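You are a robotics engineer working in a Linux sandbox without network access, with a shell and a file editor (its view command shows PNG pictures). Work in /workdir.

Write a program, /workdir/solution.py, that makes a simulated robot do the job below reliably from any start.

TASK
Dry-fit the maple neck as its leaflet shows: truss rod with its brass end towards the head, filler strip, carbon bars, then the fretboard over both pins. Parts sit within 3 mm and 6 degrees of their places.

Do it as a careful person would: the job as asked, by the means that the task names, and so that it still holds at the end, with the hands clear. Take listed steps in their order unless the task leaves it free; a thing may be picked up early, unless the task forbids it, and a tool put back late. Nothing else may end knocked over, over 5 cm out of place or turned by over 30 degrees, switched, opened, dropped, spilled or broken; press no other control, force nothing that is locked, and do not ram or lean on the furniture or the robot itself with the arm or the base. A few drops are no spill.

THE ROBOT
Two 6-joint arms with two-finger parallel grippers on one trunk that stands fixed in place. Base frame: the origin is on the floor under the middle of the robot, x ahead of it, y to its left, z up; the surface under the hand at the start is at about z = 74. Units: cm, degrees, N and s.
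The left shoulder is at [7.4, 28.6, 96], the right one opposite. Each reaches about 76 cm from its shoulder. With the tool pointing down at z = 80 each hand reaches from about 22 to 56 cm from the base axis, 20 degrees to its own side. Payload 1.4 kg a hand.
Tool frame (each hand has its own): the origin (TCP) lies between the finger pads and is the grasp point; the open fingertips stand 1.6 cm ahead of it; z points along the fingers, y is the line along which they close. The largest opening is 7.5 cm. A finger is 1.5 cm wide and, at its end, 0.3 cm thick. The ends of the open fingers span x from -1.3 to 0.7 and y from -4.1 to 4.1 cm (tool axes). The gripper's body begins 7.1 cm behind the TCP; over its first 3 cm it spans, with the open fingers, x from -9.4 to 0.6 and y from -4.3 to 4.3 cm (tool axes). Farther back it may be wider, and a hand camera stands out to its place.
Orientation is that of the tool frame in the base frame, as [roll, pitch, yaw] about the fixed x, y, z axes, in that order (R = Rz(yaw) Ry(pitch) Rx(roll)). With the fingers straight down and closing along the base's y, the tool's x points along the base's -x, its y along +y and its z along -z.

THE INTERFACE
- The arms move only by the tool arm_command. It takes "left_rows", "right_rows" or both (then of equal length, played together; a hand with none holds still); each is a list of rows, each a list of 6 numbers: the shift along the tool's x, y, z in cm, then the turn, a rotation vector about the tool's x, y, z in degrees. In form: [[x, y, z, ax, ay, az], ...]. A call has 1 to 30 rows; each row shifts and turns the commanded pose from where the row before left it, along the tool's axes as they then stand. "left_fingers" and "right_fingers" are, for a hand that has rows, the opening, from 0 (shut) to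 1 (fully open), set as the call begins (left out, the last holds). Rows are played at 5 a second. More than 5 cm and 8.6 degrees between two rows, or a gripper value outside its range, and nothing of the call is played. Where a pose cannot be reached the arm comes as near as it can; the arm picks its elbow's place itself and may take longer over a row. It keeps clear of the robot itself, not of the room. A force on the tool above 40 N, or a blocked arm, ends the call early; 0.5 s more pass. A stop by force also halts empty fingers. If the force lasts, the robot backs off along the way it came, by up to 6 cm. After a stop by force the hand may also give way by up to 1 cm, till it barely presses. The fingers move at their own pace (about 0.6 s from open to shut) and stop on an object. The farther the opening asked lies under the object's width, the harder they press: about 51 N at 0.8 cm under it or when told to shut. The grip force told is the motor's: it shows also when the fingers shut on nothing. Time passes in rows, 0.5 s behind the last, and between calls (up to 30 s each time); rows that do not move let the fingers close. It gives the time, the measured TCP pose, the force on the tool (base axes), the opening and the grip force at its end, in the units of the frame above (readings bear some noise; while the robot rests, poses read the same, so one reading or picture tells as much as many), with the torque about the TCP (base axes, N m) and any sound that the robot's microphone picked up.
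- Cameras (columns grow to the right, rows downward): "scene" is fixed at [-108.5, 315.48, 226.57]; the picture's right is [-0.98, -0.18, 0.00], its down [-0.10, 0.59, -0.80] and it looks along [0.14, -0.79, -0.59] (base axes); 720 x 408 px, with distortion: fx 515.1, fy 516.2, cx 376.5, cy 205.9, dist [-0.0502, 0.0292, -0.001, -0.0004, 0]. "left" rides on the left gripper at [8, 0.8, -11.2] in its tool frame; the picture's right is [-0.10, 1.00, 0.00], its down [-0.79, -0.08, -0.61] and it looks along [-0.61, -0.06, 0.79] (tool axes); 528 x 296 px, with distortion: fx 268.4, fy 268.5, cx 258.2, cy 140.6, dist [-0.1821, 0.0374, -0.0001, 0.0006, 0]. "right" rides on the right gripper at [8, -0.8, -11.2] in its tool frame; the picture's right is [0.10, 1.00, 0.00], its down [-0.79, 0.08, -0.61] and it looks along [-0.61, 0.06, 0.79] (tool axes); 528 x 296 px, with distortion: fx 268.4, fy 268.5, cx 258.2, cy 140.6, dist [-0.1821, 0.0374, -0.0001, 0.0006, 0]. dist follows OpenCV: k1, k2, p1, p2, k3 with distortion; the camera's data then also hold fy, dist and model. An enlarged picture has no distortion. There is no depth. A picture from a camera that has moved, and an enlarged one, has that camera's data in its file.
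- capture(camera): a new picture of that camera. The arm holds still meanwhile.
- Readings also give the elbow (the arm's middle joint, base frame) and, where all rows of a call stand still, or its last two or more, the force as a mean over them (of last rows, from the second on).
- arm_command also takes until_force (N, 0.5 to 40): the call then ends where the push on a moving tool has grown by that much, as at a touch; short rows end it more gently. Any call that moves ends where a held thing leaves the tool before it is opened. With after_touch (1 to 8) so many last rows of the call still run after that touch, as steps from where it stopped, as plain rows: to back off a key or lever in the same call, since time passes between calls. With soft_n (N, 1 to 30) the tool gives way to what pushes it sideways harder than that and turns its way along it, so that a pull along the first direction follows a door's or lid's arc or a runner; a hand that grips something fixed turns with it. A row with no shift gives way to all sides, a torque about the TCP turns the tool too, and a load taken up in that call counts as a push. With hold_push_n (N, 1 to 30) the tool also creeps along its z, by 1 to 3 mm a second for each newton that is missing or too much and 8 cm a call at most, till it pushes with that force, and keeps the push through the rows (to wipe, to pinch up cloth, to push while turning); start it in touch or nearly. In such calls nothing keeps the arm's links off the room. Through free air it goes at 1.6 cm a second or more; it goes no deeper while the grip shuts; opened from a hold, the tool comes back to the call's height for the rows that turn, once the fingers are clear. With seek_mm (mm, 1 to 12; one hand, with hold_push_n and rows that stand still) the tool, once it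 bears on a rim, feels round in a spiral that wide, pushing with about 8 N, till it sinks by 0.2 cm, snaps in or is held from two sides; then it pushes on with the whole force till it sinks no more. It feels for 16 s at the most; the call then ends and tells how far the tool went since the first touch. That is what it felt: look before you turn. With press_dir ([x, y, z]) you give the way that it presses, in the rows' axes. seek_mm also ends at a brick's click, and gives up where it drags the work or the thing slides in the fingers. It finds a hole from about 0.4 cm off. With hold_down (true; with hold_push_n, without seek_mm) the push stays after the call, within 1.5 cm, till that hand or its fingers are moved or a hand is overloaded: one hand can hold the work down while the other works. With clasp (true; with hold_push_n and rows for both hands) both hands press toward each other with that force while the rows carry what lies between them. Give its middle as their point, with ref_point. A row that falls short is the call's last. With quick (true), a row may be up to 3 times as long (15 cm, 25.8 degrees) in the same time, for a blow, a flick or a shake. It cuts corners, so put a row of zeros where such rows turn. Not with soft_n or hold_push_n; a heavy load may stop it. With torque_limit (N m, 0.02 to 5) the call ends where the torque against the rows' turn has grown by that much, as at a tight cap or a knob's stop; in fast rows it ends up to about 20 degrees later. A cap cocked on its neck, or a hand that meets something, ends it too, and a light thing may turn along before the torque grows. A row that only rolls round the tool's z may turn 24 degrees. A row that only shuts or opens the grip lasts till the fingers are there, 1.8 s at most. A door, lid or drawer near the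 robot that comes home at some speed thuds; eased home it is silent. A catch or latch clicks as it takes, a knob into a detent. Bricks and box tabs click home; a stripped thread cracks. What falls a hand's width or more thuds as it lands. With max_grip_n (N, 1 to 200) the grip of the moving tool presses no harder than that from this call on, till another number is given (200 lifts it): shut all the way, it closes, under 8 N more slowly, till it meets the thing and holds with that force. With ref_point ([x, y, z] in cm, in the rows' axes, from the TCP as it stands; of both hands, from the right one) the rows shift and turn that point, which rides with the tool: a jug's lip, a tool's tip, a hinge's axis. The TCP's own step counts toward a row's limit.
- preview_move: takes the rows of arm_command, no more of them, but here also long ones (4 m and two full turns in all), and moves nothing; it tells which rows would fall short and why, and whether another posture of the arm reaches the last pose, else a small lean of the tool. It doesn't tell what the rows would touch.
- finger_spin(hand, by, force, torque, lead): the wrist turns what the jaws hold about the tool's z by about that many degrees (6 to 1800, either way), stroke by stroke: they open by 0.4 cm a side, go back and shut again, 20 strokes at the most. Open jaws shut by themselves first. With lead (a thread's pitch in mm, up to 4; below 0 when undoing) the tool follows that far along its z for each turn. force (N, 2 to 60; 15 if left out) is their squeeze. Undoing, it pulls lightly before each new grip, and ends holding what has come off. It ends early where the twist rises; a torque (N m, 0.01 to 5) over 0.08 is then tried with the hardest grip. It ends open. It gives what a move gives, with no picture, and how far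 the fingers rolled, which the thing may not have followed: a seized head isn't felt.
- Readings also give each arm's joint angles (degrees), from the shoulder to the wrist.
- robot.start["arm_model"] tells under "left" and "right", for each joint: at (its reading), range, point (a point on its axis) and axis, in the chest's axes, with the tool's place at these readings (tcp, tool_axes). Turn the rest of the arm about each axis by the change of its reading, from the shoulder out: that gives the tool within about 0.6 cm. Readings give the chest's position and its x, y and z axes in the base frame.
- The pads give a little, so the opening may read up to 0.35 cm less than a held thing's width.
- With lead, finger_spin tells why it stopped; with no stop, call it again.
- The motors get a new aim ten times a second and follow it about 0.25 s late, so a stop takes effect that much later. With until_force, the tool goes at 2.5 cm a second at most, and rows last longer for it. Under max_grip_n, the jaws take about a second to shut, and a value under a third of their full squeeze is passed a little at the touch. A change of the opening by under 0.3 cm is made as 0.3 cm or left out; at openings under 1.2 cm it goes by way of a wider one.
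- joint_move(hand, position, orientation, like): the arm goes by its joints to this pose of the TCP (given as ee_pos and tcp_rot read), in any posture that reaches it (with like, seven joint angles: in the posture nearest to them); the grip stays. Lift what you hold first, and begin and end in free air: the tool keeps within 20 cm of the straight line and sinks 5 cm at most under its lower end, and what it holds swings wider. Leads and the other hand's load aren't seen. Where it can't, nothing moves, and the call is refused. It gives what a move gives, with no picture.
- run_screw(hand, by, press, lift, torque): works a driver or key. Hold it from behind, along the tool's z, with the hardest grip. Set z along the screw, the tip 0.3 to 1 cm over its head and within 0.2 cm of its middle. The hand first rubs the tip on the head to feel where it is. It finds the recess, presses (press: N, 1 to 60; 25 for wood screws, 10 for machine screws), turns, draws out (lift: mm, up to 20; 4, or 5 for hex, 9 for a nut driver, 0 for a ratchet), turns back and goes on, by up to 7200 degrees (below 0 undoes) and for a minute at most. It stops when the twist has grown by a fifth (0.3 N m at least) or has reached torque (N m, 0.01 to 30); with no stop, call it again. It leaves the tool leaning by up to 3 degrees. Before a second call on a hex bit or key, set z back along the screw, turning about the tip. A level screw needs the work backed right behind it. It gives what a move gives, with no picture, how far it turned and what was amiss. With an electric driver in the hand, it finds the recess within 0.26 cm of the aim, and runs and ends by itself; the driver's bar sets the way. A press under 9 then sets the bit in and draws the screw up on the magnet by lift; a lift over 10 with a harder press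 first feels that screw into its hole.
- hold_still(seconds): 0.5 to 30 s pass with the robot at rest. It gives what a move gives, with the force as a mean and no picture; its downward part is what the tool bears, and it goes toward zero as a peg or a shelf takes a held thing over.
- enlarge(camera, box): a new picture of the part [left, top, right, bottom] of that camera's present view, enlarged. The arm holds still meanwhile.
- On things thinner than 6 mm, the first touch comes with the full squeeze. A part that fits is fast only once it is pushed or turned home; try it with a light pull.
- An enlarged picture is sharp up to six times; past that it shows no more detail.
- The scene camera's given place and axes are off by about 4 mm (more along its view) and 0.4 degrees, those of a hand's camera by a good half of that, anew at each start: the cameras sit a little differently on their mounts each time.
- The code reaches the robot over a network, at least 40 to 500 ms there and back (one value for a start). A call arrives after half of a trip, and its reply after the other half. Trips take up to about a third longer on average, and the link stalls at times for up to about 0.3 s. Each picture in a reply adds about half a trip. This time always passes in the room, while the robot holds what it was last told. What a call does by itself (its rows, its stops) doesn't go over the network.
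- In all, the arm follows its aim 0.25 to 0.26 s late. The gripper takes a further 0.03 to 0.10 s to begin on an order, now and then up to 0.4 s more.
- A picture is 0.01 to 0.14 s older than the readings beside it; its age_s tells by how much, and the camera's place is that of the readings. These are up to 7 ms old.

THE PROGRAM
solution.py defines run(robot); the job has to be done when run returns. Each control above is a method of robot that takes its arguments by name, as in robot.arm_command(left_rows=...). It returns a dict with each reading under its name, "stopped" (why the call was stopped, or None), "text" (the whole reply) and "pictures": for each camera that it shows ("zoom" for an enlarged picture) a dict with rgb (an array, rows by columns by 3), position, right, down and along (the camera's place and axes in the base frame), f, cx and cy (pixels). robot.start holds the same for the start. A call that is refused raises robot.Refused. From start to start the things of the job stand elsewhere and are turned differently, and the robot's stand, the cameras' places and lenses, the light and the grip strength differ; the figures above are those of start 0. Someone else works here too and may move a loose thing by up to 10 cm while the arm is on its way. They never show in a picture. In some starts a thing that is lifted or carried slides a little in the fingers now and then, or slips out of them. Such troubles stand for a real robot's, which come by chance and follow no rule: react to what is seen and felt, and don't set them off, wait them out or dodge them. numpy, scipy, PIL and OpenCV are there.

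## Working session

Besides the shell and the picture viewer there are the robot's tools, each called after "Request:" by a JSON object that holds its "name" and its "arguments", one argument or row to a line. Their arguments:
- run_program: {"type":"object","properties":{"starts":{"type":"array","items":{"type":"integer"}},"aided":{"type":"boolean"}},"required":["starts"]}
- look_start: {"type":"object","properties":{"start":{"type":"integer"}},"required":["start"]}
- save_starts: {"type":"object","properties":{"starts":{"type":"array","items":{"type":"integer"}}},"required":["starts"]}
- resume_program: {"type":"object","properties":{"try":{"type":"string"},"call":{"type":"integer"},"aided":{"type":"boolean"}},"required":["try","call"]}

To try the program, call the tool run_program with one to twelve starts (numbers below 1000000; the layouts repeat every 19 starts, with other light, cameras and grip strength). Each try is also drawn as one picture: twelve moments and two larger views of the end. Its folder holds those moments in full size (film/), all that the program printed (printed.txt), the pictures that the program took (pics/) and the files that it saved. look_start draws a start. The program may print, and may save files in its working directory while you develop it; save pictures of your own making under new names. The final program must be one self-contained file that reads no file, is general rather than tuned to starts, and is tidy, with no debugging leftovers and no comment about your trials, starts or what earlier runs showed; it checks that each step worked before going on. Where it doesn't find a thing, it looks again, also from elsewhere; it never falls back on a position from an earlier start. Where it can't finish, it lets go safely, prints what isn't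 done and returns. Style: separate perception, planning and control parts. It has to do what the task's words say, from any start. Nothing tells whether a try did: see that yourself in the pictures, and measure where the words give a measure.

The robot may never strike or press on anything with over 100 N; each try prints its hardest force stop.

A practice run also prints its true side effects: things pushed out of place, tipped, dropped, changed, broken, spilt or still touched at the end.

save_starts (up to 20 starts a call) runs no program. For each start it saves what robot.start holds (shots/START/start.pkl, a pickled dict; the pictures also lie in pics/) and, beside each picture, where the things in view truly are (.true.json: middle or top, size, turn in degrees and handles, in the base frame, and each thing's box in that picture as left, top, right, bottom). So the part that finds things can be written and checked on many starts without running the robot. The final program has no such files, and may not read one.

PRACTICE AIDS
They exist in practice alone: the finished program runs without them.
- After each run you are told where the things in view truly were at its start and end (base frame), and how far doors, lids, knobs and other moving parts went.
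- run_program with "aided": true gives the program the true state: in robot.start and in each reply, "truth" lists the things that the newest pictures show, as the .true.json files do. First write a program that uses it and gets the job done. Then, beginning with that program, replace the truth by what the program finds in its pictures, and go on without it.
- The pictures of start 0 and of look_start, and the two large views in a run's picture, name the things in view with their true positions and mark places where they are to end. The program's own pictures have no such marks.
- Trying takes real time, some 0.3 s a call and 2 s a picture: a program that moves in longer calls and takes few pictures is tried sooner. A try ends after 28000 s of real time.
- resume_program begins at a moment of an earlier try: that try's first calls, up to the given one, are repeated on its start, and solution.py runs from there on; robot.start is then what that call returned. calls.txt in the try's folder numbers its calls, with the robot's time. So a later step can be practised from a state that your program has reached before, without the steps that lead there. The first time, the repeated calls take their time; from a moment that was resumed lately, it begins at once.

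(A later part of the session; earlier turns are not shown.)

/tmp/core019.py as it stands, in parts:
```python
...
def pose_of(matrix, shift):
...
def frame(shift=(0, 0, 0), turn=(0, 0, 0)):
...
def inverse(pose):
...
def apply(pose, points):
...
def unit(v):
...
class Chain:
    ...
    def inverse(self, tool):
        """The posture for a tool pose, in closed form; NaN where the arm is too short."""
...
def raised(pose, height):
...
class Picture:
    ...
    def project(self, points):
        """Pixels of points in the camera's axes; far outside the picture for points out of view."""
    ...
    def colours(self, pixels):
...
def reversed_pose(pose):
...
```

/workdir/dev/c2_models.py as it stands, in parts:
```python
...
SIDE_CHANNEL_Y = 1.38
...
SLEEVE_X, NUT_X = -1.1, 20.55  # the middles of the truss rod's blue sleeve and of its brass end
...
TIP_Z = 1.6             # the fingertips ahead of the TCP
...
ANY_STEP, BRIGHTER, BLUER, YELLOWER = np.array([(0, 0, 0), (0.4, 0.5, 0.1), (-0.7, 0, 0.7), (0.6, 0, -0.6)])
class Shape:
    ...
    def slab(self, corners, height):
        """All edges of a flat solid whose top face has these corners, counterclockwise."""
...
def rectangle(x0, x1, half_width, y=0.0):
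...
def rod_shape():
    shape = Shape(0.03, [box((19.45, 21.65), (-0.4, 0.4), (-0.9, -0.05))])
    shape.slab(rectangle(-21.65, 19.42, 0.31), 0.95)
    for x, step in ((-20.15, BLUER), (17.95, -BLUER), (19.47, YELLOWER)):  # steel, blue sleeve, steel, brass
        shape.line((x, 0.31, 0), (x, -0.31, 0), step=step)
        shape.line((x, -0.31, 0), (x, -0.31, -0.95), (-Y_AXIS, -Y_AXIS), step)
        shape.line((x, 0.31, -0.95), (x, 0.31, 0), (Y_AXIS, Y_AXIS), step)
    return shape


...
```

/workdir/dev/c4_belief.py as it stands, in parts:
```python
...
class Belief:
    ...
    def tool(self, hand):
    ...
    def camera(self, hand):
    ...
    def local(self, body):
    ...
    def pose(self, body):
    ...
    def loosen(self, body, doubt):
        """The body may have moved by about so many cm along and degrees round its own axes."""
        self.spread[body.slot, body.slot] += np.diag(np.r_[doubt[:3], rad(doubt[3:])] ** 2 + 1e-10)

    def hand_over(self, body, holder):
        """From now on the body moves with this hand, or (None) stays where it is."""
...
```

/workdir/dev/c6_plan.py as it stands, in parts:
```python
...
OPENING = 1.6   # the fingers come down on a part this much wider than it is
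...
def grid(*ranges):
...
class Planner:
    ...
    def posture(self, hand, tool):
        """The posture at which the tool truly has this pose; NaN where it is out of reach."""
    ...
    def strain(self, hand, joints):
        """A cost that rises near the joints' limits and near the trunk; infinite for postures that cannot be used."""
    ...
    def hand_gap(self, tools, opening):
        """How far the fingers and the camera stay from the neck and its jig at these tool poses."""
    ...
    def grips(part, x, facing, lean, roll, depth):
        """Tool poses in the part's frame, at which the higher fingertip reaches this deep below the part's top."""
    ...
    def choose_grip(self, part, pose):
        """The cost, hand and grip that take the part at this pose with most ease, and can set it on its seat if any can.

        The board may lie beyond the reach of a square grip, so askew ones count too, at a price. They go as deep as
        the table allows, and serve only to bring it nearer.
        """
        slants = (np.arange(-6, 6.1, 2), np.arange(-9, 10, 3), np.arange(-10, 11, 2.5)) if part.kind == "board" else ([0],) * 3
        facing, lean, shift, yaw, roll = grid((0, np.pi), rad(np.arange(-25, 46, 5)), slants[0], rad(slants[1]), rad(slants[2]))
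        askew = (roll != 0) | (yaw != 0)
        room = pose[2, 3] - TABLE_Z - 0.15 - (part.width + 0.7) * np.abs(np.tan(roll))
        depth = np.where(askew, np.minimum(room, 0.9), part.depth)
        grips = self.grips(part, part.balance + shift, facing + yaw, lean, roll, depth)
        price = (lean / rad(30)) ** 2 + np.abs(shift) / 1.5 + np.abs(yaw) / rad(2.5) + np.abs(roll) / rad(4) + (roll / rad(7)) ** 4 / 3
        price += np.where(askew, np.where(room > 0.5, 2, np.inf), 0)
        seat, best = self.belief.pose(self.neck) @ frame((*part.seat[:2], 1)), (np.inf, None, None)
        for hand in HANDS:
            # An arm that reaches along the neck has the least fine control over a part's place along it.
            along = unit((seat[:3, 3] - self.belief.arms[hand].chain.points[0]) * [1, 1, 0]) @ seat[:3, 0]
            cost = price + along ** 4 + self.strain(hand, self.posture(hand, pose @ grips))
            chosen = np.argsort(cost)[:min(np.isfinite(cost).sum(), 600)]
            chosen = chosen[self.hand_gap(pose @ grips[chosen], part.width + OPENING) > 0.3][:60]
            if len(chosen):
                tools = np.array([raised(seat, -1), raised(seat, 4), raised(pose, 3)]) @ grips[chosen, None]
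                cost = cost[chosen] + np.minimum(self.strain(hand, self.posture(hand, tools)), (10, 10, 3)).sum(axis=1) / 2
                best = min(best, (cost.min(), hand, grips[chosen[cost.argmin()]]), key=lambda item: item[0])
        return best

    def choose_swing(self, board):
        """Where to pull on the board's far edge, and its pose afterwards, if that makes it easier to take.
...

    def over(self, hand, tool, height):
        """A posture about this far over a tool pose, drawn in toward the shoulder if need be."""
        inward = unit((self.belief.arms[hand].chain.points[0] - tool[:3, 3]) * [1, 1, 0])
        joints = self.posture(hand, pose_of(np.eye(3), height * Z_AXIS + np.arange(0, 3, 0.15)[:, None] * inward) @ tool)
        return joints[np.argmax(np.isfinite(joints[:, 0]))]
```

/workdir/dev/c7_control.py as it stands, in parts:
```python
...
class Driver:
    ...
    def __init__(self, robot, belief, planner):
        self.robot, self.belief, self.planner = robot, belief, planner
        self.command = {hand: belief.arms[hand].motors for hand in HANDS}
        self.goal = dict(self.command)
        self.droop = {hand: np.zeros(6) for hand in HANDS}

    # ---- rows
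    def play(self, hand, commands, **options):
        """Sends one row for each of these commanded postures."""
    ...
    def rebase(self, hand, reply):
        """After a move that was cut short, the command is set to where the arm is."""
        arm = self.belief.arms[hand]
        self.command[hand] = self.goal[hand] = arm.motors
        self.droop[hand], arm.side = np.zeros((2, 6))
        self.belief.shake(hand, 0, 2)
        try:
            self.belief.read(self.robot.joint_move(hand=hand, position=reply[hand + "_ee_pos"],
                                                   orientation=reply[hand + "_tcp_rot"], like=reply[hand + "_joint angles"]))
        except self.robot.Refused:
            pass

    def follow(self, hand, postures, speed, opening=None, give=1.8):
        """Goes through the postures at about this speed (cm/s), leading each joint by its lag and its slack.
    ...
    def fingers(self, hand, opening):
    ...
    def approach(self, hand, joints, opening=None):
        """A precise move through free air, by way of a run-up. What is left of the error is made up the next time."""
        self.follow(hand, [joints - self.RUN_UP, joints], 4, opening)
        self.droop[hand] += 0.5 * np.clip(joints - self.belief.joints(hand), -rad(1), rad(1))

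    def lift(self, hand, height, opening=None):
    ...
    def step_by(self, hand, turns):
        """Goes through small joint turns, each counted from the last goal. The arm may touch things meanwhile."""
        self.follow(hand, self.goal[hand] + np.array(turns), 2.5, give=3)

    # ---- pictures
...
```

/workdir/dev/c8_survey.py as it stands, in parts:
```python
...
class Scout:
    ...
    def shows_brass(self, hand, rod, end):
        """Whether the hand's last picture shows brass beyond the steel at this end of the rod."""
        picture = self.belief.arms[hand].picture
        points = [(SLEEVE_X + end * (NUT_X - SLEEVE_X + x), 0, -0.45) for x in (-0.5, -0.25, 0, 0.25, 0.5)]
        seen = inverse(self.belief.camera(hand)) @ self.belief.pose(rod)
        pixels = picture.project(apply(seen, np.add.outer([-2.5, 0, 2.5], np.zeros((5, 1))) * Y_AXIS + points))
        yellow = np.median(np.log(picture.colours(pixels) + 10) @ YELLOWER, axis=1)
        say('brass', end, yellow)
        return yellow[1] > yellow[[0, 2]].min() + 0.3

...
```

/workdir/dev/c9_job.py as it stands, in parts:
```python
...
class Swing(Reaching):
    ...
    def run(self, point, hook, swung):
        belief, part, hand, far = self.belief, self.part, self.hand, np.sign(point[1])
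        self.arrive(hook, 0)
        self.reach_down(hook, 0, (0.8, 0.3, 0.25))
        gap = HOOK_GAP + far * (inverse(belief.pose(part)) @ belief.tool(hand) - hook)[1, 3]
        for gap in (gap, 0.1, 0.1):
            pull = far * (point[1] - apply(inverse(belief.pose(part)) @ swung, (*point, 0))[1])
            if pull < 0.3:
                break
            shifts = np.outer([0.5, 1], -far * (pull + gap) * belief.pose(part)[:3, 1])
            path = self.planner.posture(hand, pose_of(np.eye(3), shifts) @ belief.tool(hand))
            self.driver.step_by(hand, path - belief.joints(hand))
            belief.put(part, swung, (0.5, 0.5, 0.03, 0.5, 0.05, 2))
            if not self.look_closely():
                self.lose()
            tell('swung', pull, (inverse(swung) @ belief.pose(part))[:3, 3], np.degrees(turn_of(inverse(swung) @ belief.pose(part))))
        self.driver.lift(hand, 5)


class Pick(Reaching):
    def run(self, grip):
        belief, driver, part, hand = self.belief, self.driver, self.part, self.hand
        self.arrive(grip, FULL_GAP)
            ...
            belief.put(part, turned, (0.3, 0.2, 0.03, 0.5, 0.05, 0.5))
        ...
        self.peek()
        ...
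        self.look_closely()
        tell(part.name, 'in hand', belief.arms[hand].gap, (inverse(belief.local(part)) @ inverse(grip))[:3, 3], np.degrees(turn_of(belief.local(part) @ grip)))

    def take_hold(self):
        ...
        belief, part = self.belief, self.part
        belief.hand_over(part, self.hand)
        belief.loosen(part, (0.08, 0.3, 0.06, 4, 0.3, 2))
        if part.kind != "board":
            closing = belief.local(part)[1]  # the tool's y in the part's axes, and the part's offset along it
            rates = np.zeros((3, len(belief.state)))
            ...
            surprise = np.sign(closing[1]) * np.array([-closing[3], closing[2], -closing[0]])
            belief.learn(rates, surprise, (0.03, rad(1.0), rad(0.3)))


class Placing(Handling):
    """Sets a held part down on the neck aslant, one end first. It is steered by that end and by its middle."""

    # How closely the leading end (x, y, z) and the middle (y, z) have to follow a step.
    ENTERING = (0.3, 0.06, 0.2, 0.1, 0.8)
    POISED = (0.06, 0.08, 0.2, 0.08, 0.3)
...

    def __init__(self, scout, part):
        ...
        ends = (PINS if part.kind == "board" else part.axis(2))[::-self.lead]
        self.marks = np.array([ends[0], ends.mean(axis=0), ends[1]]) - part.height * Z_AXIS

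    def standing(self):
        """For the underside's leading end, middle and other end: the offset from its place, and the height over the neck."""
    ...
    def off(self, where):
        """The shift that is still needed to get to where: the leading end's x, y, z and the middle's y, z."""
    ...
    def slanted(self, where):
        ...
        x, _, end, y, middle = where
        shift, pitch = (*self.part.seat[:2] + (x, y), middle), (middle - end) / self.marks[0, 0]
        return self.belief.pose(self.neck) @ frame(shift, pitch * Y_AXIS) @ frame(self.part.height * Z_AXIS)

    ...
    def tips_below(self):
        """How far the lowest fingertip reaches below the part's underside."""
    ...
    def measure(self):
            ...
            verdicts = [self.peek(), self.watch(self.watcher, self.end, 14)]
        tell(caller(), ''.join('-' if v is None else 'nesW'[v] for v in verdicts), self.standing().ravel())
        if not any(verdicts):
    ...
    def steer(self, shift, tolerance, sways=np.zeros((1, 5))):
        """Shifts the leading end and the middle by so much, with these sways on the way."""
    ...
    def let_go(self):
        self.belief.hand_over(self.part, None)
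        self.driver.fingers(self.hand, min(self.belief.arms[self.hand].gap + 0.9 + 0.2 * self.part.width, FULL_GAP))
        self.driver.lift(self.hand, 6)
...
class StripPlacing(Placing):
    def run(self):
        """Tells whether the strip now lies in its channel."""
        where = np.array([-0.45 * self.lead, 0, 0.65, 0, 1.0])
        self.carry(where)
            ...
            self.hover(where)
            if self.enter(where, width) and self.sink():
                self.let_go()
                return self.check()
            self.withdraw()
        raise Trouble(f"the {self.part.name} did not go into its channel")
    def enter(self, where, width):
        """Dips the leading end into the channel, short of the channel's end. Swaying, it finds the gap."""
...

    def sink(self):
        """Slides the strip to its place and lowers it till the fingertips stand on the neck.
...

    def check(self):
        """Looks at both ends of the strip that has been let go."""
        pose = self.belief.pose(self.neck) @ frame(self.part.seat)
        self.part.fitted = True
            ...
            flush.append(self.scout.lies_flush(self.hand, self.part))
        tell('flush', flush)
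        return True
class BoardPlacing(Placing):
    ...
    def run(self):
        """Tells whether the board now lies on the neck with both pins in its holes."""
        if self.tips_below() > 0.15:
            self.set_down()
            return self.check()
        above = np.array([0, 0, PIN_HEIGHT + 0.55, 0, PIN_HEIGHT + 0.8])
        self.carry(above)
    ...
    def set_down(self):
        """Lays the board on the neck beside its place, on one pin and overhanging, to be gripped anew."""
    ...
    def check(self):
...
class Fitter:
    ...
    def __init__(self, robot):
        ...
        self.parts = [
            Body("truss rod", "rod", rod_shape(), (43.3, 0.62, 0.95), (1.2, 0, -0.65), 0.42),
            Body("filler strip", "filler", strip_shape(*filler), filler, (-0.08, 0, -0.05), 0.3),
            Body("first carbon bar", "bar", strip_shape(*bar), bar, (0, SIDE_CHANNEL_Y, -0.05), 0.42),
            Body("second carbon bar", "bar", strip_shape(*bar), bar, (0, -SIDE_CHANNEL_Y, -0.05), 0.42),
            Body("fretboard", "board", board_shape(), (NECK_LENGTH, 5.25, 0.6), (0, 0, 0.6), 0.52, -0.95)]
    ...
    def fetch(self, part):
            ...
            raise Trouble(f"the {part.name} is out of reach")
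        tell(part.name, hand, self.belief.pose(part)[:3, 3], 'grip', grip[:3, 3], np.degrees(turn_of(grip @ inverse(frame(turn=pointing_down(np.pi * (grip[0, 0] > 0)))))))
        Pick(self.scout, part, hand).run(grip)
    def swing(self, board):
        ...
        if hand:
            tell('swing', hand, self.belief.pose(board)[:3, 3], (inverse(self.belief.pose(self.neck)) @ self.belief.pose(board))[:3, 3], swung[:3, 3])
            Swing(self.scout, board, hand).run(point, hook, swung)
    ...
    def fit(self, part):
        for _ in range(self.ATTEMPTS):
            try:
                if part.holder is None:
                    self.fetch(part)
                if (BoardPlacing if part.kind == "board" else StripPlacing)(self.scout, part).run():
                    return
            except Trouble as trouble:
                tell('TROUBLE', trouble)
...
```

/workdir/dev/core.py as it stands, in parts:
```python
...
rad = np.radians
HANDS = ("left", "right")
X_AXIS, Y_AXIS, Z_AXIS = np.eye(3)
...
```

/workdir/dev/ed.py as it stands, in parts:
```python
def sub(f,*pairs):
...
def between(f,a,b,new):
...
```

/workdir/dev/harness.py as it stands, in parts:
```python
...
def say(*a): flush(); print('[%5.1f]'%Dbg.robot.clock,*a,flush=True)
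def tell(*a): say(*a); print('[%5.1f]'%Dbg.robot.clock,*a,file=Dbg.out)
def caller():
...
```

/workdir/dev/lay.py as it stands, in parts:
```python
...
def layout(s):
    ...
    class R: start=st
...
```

```bash
cd /workdir/dev && cat > /tmp/e2.py <<'EOF'
from ed import *
sub('c2_models.py','''    shape.slab(rectangle(-21.65, 19.42, 0.31), 0.95)
''','''    shape.slab(rectangle(-21.65, 19.42, 0.31), 0.95)
    sleeve = np.abs(shape.points[:, 0] - SLEEVE_X) < 19.05  # its edges are rounded
    shape.points[sleeve] -= 0.03 * np.sign(shape.points[sleeve] + 0.5 * Z_AXIS) * (0, 1, 1)
''')
between('c8_survey.py','        points = [(SLEEVE_X + end * (NUT_X','        say(\'brass\'','''        x, z = grid(SLEEVE_X + end * (NUT_X - SLEEVE_X + np.linspace(-0.6, 0.6, 5)), np.linspace(-0.8, -0.1, 8))
        points = np.c_[x, 0 * x, z] + np.array([-2.5, 0, 2.5])[:, None, None] * Y_AXIS
        pixels = picture.project(apply(inverse(self.belief.camera(hand)) @ self.belief.pose(rod), points))
        yellow = np.percentile(np.log(picture.colours(pixels) + 10) @ YELLOWER, 70, axis=1)
''')
# reach margins
between('c6_plan.py','    def over(self, hand',None,'''    def over(self, hand, tool, height):
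        """A posture about this far over a tool pose, drawn in toward the shoulder if the arm would be too straight."""
        inward, shifts = unit((self.belief.arms[hand].chain.points[0] - tool[:3, 3]) * [1, 1, 0]), np.arange(0, 3, 0.1)
        joints = self.posture(hand, pose_of(np.eye(3), height * Z_AXIS + shifts[:, None] * inward) @ tool)
        return joints[np.argmax(joints[:, 2] > np.where(shifts < 0.15 * height, rad(42), 0))]
''')
sub('c6_plan.py','''        slants = (np.arange(-6, 6.1, 2), np.arange(-9, 10, 3), np.arange(-10, 11, 2.5)) if part.kind == "board" else ([0],) * 3
        facing, lean, shift, yaw, roll = grid((0, np.pi), rad(np.arange(-25, 46, 5)), slants[0], rad(slants[1]), rad(slants[2]))
''','''        wide = part.kind == "board"
        slants = (np.arange(-6, 7, 2), np.arange(-9, 10, 3), np.arange(-10, 11, 2.5)) if wide else (np.arange(-4, 5, 2), [0], [0])
        facing, lean, shift, yaw, roll = grid((0, np.pi), rad(np.arange(-25, 46, 5)), slants[0], rad(slants[1]), rad(slants[2]))
''','''        price = (lean / rad(30)) ** 2 + np.abs(shift) / 1.5 + np.abs(yaw) / rad(2.5) + np.abs(roll) / rad(4) + (roll / rad(7)) ** 4 / 3
        price += np.where(askew, np.where(room > 0.5, 2, np.inf), 0)
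''','''        price = (lean / rad(35)) ** 2 + np.abs(shift) / (1.5 if wide else 5) + np.where(askew, np.where(room > 0.5, 2, np.inf), 0)
        price += np.abs(yaw) / rad(2.5) + np.abs(roll) / rad(4) + (roll / rad(7)) ** 4 / 3
''','''                tools = np.array([raised(seat, -1), raised(seat, 4), raised(pose, 3)]) @ grips[chosen, None]
                cost = cost[chosen] + np.minimum(self.strain(hand, self.posture(hand, tools)), (10, 10, 3)).sum(axis=1) / 2
''','''                joints = self.posture(hand, np.array([raised(seat, -1), raised(seat, 4), raised(pose, 3)]) @ grips[chosen, None])
                cost = cost[chosen] + np.minimum(self.strain(hand, joints), (10, 10, 3)).sum(axis=1) / 2
                cost += 3 * np.exp(np.fmin(rad(35) - joints[:, 0, 2], 0) / rad(12))  # fine steps need a bent elbow
''','''chosen = chosen[self.hand_gap(pose @ grips[chosen], part.width + OPENING) > 0.3][:60]''','''chosen = chosen[self.hand_gap(pose @ grips[chosen], part.width + OPENING) > 0.3][:150]''')
sub('c4_belief.py','''        """The body may have moved by about so many cm along and degrees round its own axes."""
        self.spread[body.slot, body.slot] += np.diag(np.r_[doubt[:3], rad(doubt[3:])] ** 2 + 1e-10)
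''','''        """The body may have moved by about so many cm along and degrees round its own axes. A held strip cannot roll."""
        free = (1, 1, 1, body.holder is None or body.kind == "board", 1, 1)
        self.spread[body.slot, body.slot] += np.diag((np.r_[doubt[:3], rad(doubt[3:])] * free) ** 2 + 1e-10)
''')
sub('c7_control.py','''        self.droop = {hand: np.zeros(6) for hand in HANDS}
''','''        self.droop = {hand: np.zeros(6) for hand in HANDS}  # what is added to the goal to get there
        self.bias = {hand: np.zeros(6) for hand in HANDS}   # how far the last precise move ended from its goal
''','''        self.droop[hand], arm.side = np.zeros((2, 6))
''','''        self.droop[hand], self.bias[hand], arm.side = np.zeros((3, 6))
''','''        self.droop[hand] += 0.5 * np.clip(joints - self.belief.joints(hand), -rad(1), rad(1))
''','''        error = self.belief.joints(hand) - joints
        made_up = 0.5 * np.clip(error, -rad(1), rad(1))
        self.droop[hand] -= made_up
        self.goal[hand], self.bias[hand] = joints + made_up, error - made_up
''','''        """Goes through small joint turns, each counted from the last goal. The arm may touch things meanwhile."""
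        self.follow(hand, self.goal[hand] + np.array(turns), 2.5, give=3)
''','''        """Goes through small joint turns. The arm may touch things meanwhile.

        The turns count from where each joint is; but one that was held back and is to go on keeps some of its lead.
        """
        stray, last = self.belief.joints(hand) - self.goal[hand] - self.bias[hand], turns[-1]
        pressing = (np.sign(last) == self.belief.arms[hand].side) & (stray * last < 0)
        kept = np.where(np.abs(last) < rad(0.04), stray, pressing * np.clip(stray, -rad(1.2), rad(1.2)))
        self.goal[hand] = self.goal[hand] + stray - kept
        self.follow(hand, self.goal[hand] + np.array(turns), 2.5, give=3)

    def relax(self, hand):
        """Takes the command back to where the arm is, so that it presses on nothing."""
        self.goal[hand] = self.belief.joints(hand) - self.bias[hand]
        self.play(hand, list(np.linspace(self.command[hand], self.goal[hand] + self.droop[hand], 4)[1:]))
''')
sub('c9_job.py','''        belief.hand_over(part, self.hand)
        belief.loosen(part, (0.08, 0.3, 0.06, 4, 0.3, 2))
''','''        belief.loosen(part, (0.08, 0.3, 0.06, 4, 0.3, 2))
        belief.hand_over(part, self.hand)
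''','(0.03, rad(1.0), rad(0.3))','(0.03, rad(0.4), rad(0.3))',
'''        self.marks = np.array([ends[0], ends.mean(axis=0), ends[1]]) - part.height * Z_AXIS
''','''        middle = ends.mean(axis=0) if part.kind == "board" else apply(inverse(self.belief.local(part)), TIP_Z * Z_AXIS) * X_AXIS
        self.marks = np.array([ends[0], middle, ends[1]]) - part.height * Z_AXIS
        self.released = False
''','''It is steered by that end and by its middle."""''','''It is steered by that end and by its middle.

    A strip's middle is where the fingers hold it.
    """''',
'''        shift, pitch = (*self.part.seat[:2] + (x, y), middle), (middle - end) / self.marks[0, 0]
''','''        pitch = (middle - end) / (self.marks[0, 0] - self.marks[1, 0])
        shift = (*self.part.seat[:2] + (x, y), middle + pitch * self.marks[1, 0])
''',"tell(caller(), ","say(caller(), ",
'''        self.belief.hand_over(self.part, None)
        self.driver.fingers(self.hand, min(''','''        self.driver.relax(self.hand)
        self.belief.hand_over(self.part, None)
        self.released = True
        self.driver.fingers(self.hand, min(''',
'''        """Tells whether the strip now lies in its channel."""
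        where''','''        where''',
'''            if self.enter(where, width) and self.sink():
                self.let_go()
                return self.check()
''','''            if self.enter(where, width) and self.butt() and self.sink():
                return self.let_go()
            tell('retry', self.part.kind)
''',
'''        """Tells whether the board now lies on the neck with both pins in its holes."""
        if self.tips_below() > 0.15:
            self.set_down()
            return self.check()
''','''        if self.tips_below() > 0.15:
            return self.set_down()
''','''                self.let_go()
                return self.check()
''','''                return self.let_go()
            tell('retry board')
''','''    def check(self):
        self.belief.loosen(self.part, (0.1, 0.1, 0.2, 2, 0.5, 0.3))''','''    def check(self):
        """Whether the board that has been let go lies on the neck with both pins in its holes."""
        self.belief.loosen(self.part, (0.1, 0.1, 0.2, 2, 0.5, 0.3))''',
'(-0.08, 0, -0.05), 0.3)','(-0.08, 0, -0.05), 0.23)','(1.2, 0, -0.65), 0.42)','(1.2, 0, -0.65), 0.4)',
'(0, SIDE_CHANNEL_Y, -0.05), 0.42)','(0, SIDE_CHANNEL_Y, -0.05), 0.38)','(0, -SIDE_CHANNEL_Y, -0.05), 0.42)','(0, -SIDE_CHANNEL_Y, -0.05), 0.38)',
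"tell(part.name, 'in hand'","say(part.name, 'in hand'","tell('swung'","say('swung'","tell('swing'","say('swing'",
'''        for _ in range(self.ATTEMPTS):
            try:
                if part.holder is None:
                    self.fetch(part)
                if (BoardPlacing if part.kind == "board" else StripPlacing)(self.scout, part).run():
                    return
''','''        placing = None
        for _ in range(self.ATTEMPTS):
            try:
                if placing is None or not placing.released:
                    if part.holder is None:
                        self.fetch(part)
                    placing = (BoardPlacing if part.kind == "board" else StripPlacing)(self.scout, part)
                    placing.run()
                if placing.check():
                    return
                placing = None
''',"tell(part.name, hand, self.belief.pose(part)[:3, 3], 'grip'","say(part.name, hand, self.belief.pose(part)[:3, 3], 'grip'",
"tell('flush', flush)","tell(self.part.kind, self.hand[0], 'flush', flush)")
between('c9_job.py','    def sink(self):','    def check(self):\n        """Looks at both','''    def butt(self):
        """The rod and the bars fill their channels, so they are pushed against the wall at their leading end."""
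        if self.part.kind == "filler":
            return True
        where = (0.35 * self.lead, 0, -0.65, 0, self.tips_below() + 0.8)
        for _ in range(4):
            self.steer(self.off(where) * (1, 0, 1, 1, 1), self.POISED)
            along, _, end = self.standing()[0]
            if end > -0.1 or self.lead * along > 0:
                break
        return end < -0.1

    def sink(self):
        """Lowers the strip till the fingertips stand on the neck. Its leading end stays down and guides the rest in.

        The wrist levels the strip even if the shoulder sticks, so no step is longer than that end is deep.
        """
        filler = self.part.kind == "filler"
        for _ in range(8):
            deepest = self.tips_below()
            (along, _, end), (_, _, middle), (_, _, far) = self.standing()
            if end > -0.03:
                break
            down = middle < min(deepest + 0.2, -0.04)
            if down and (far < 0.15 and abs(along) < 0.13 if filler else far < -0.1):
                return True
            shift = self.off((0, 0, np.clip(1.5 * deepest, -0.65, -0.22) if down else -0.65, 0, deepest - 0.15))
            shift[:2] = shift[0] if filler else 0.12 * self.lead, 0
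            shift[4] = max(shift[4], min(end + 0.15, -0.15))
            self.steer(shift, self.SINKING)
        return False

''')
EOF
PYTHONPATH=.:$PYTHONPATH python3 /tmp/e2.py && python3 build.py && cat > /tmp/b.py <<'EOF'
from lay import *
for s in range(19):
    F,get=layout(s); B=F.belief; P=F.planner; out=[]
    for part,t in ((F.parts[1],get('mahogany filler strip')),(F.parts[2],get('carbon bar')),(F.parts[4],get('slotted fretboard'))):
        if not t: continue
        t=t[0]; pose=frame((*t['centre'][:2],75.2+part.height),rad(t['yaw'])*Z_AXIS)
        if pose[:3,0]@B.pose(F.neck)[:3,0]<0: pose=reversed_pose(pose)
        sw=''
        if part.kind=='board':
            w=P.choose_swing(part)
            if w[0]: pose=w[1]; sw='swing '
        c,h,g=P.choose_grip(part,pose); seat=B.pose(F.neck)@frame((*part.seat[:2],1)); R=g[:3,:3]
        out.append('%s%.1f %s x%.0f lean %.0f roll %.0f elb %.0f/%.0f'%(sw,c,h[0],apply(g,TIP_Z*Z_AXIS)[0],np.degrees(np.arcsin(R[2,0])),np.degrees(np.arcsin(R[2,1])),*np.degrees([P.posture(h,pose@g)[2],P.posture(h,seat@g)[2]])))
    print(s,B.pose(F.neck)[:2,3].round(),' | '.join(out))
EOF
PYTHONPATH=.:$PYTHONPATH python3 /tmp/b.py
```

```text
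0 [44.  0.] 1.7 r x-0 lean -10 roll 0 elb 133/61 | 0.7 r x-0 lean -15 roll 0 elb 132/63 | 1.8 l x-1 lean -40 roll 0 elb 49/95
1 [ 38. -31.] 0.4 r x-0 lean 5 roll 0 elb 121/105 | 0.2 r x-0 lean 0 roll 0 elb 125/107 | 0.2 r x-1 lean 0 roll 0 elb 87/108
2 [ 49. -10.] 0.4 r x-0 lean -10 roll 0 elb 128/66 | 0.5 r x-0 lean -15 roll 0 elb 125/65 | swing 1.2 r x-1 lean 25 roll 0 elb 48/86
3 [49. -5.] 0.7 r x-0 lean -20 roll 0 elb 131/66 | 0.8 r x-0 lean -20 roll 0 elb 125/60 | swing 2.0 r x-1 lean -40 roll 0 elb 45/82
(guessed)
4 [37. 20.] 0.7 l x0 lean -10 roll 0 elb 66/119 | 0.7 l x0 lean -10 roll 0 elb 68/118 | 0.6 l x-1 lean 0 roll 0 elb 86/111
5 [ 54. -10.] 0.7 r x0 lean 15 roll 0 elb 127/61 | 1.0 r x0 lean 20 roll 0 elb 119/56 | swing 8.0 r x-2 lean -45 roll -7 elb 42/83
6 [45. 17.] 0.7 l x0 lean -5 roll 0 elb 63/84 | 0.7 l x0 lean -5 roll 0 elb 64/82 | 0.7 l x-1 lean -5 roll 0 elb 62/87
7 [45. 17.] 0.7 l x0 lean -5 roll 0 elb 81/84 | 0.7 l x0 lean -5 roll 0 elb 79/82 | 0.9 l x-1 lean -15 roll 0 elb 63/101
(guessed)
8 [54. -8.] 1.2 r x0 lean 25 roll 0 elb 131/64 | 1.4 r x0 lean 25 roll 0 elb 123/56 | swing 8.6 r x-1 lean -44 roll -10 elb 41/82
9 [54.  0.] 2.2 l x-0 lean -40 roll 0 elb 126/53 | 2.7 l x-0 lean -45 roll 0 elb 122/50 | swing 13.3 l x-5 lean -39 roll 10 elb 35/81
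10 [ 44. -15.] 0.5 r x-0 lean 5 roll 0 elb 140/83 | 0.1 r x-0 lean 0 roll 0 elb 137/82 | 0.6 r x-1 lean 15 roll 0 elb 50/103
11 [49.  0.] 1.0 l x-0 lean -25 roll 0 elb 124/61 | 1.2 r x0 lean -30 roll 0 elb 114/60 | swing 2.2 r x-1 lean -45 roll 0 elb 48/80
12 [ 44. -10.] 2.3 r x-0 lean 0 roll 0 elb 138/77 | 0.3 r x-0 lean -5 roll 0 elb 136/77 | 0.8 r x-1 lean 20 roll 0 elb 53/101
13 [49. -5.] 0.6 r x-0 lean -20 roll 0 elb 111/66 | 0.8 r x-0 lean -20 roll 0 elb 104/60 | swing 2.1 r x-1 lean -45 roll 0 elb 48/85
14 [44. -5.] 1.3 r x-0 lean -5 roll 0 elb 123/70 | 0.4 r x-0 lean -10 roll 0 elb 123/70 | 1.8 r x-1 lean -40 roll 0 elb 47/99
15 [ 44. -10.] 0.8 r x-0 lean -5 roll 0 elb 137/81 | 0.2 r x-0 lean -5 roll 0 elb 130/77 | 0.4 r x-1 lean -10 roll 0 elb 53/84
16 [49. -5.] 0.7 r x-0 lean -20 roll 0 elb 131/66 | 0.8 r x-0 lean -20 roll 0 elb 124/60 | swing 1.5 r x-1 lean 25 roll 0 elb 48/83
17 [54.  0.] 2.0 r x2 lean 25 roll 0 elb 127/57 | 2.5 r x4 lean 25 roll 0 elb 119/52 | swing 12.9 l x-2 lean -44 roll 10 elb 33/82
18 [ 54. -10.] 0.9 r x0 lean 20 roll 0 elb 129/63 | 1.1 r x0 lean 20 roll 0 elb 121/56 | swing 9.2 r x-1 lean -44 roll -10 elb 37/84
```

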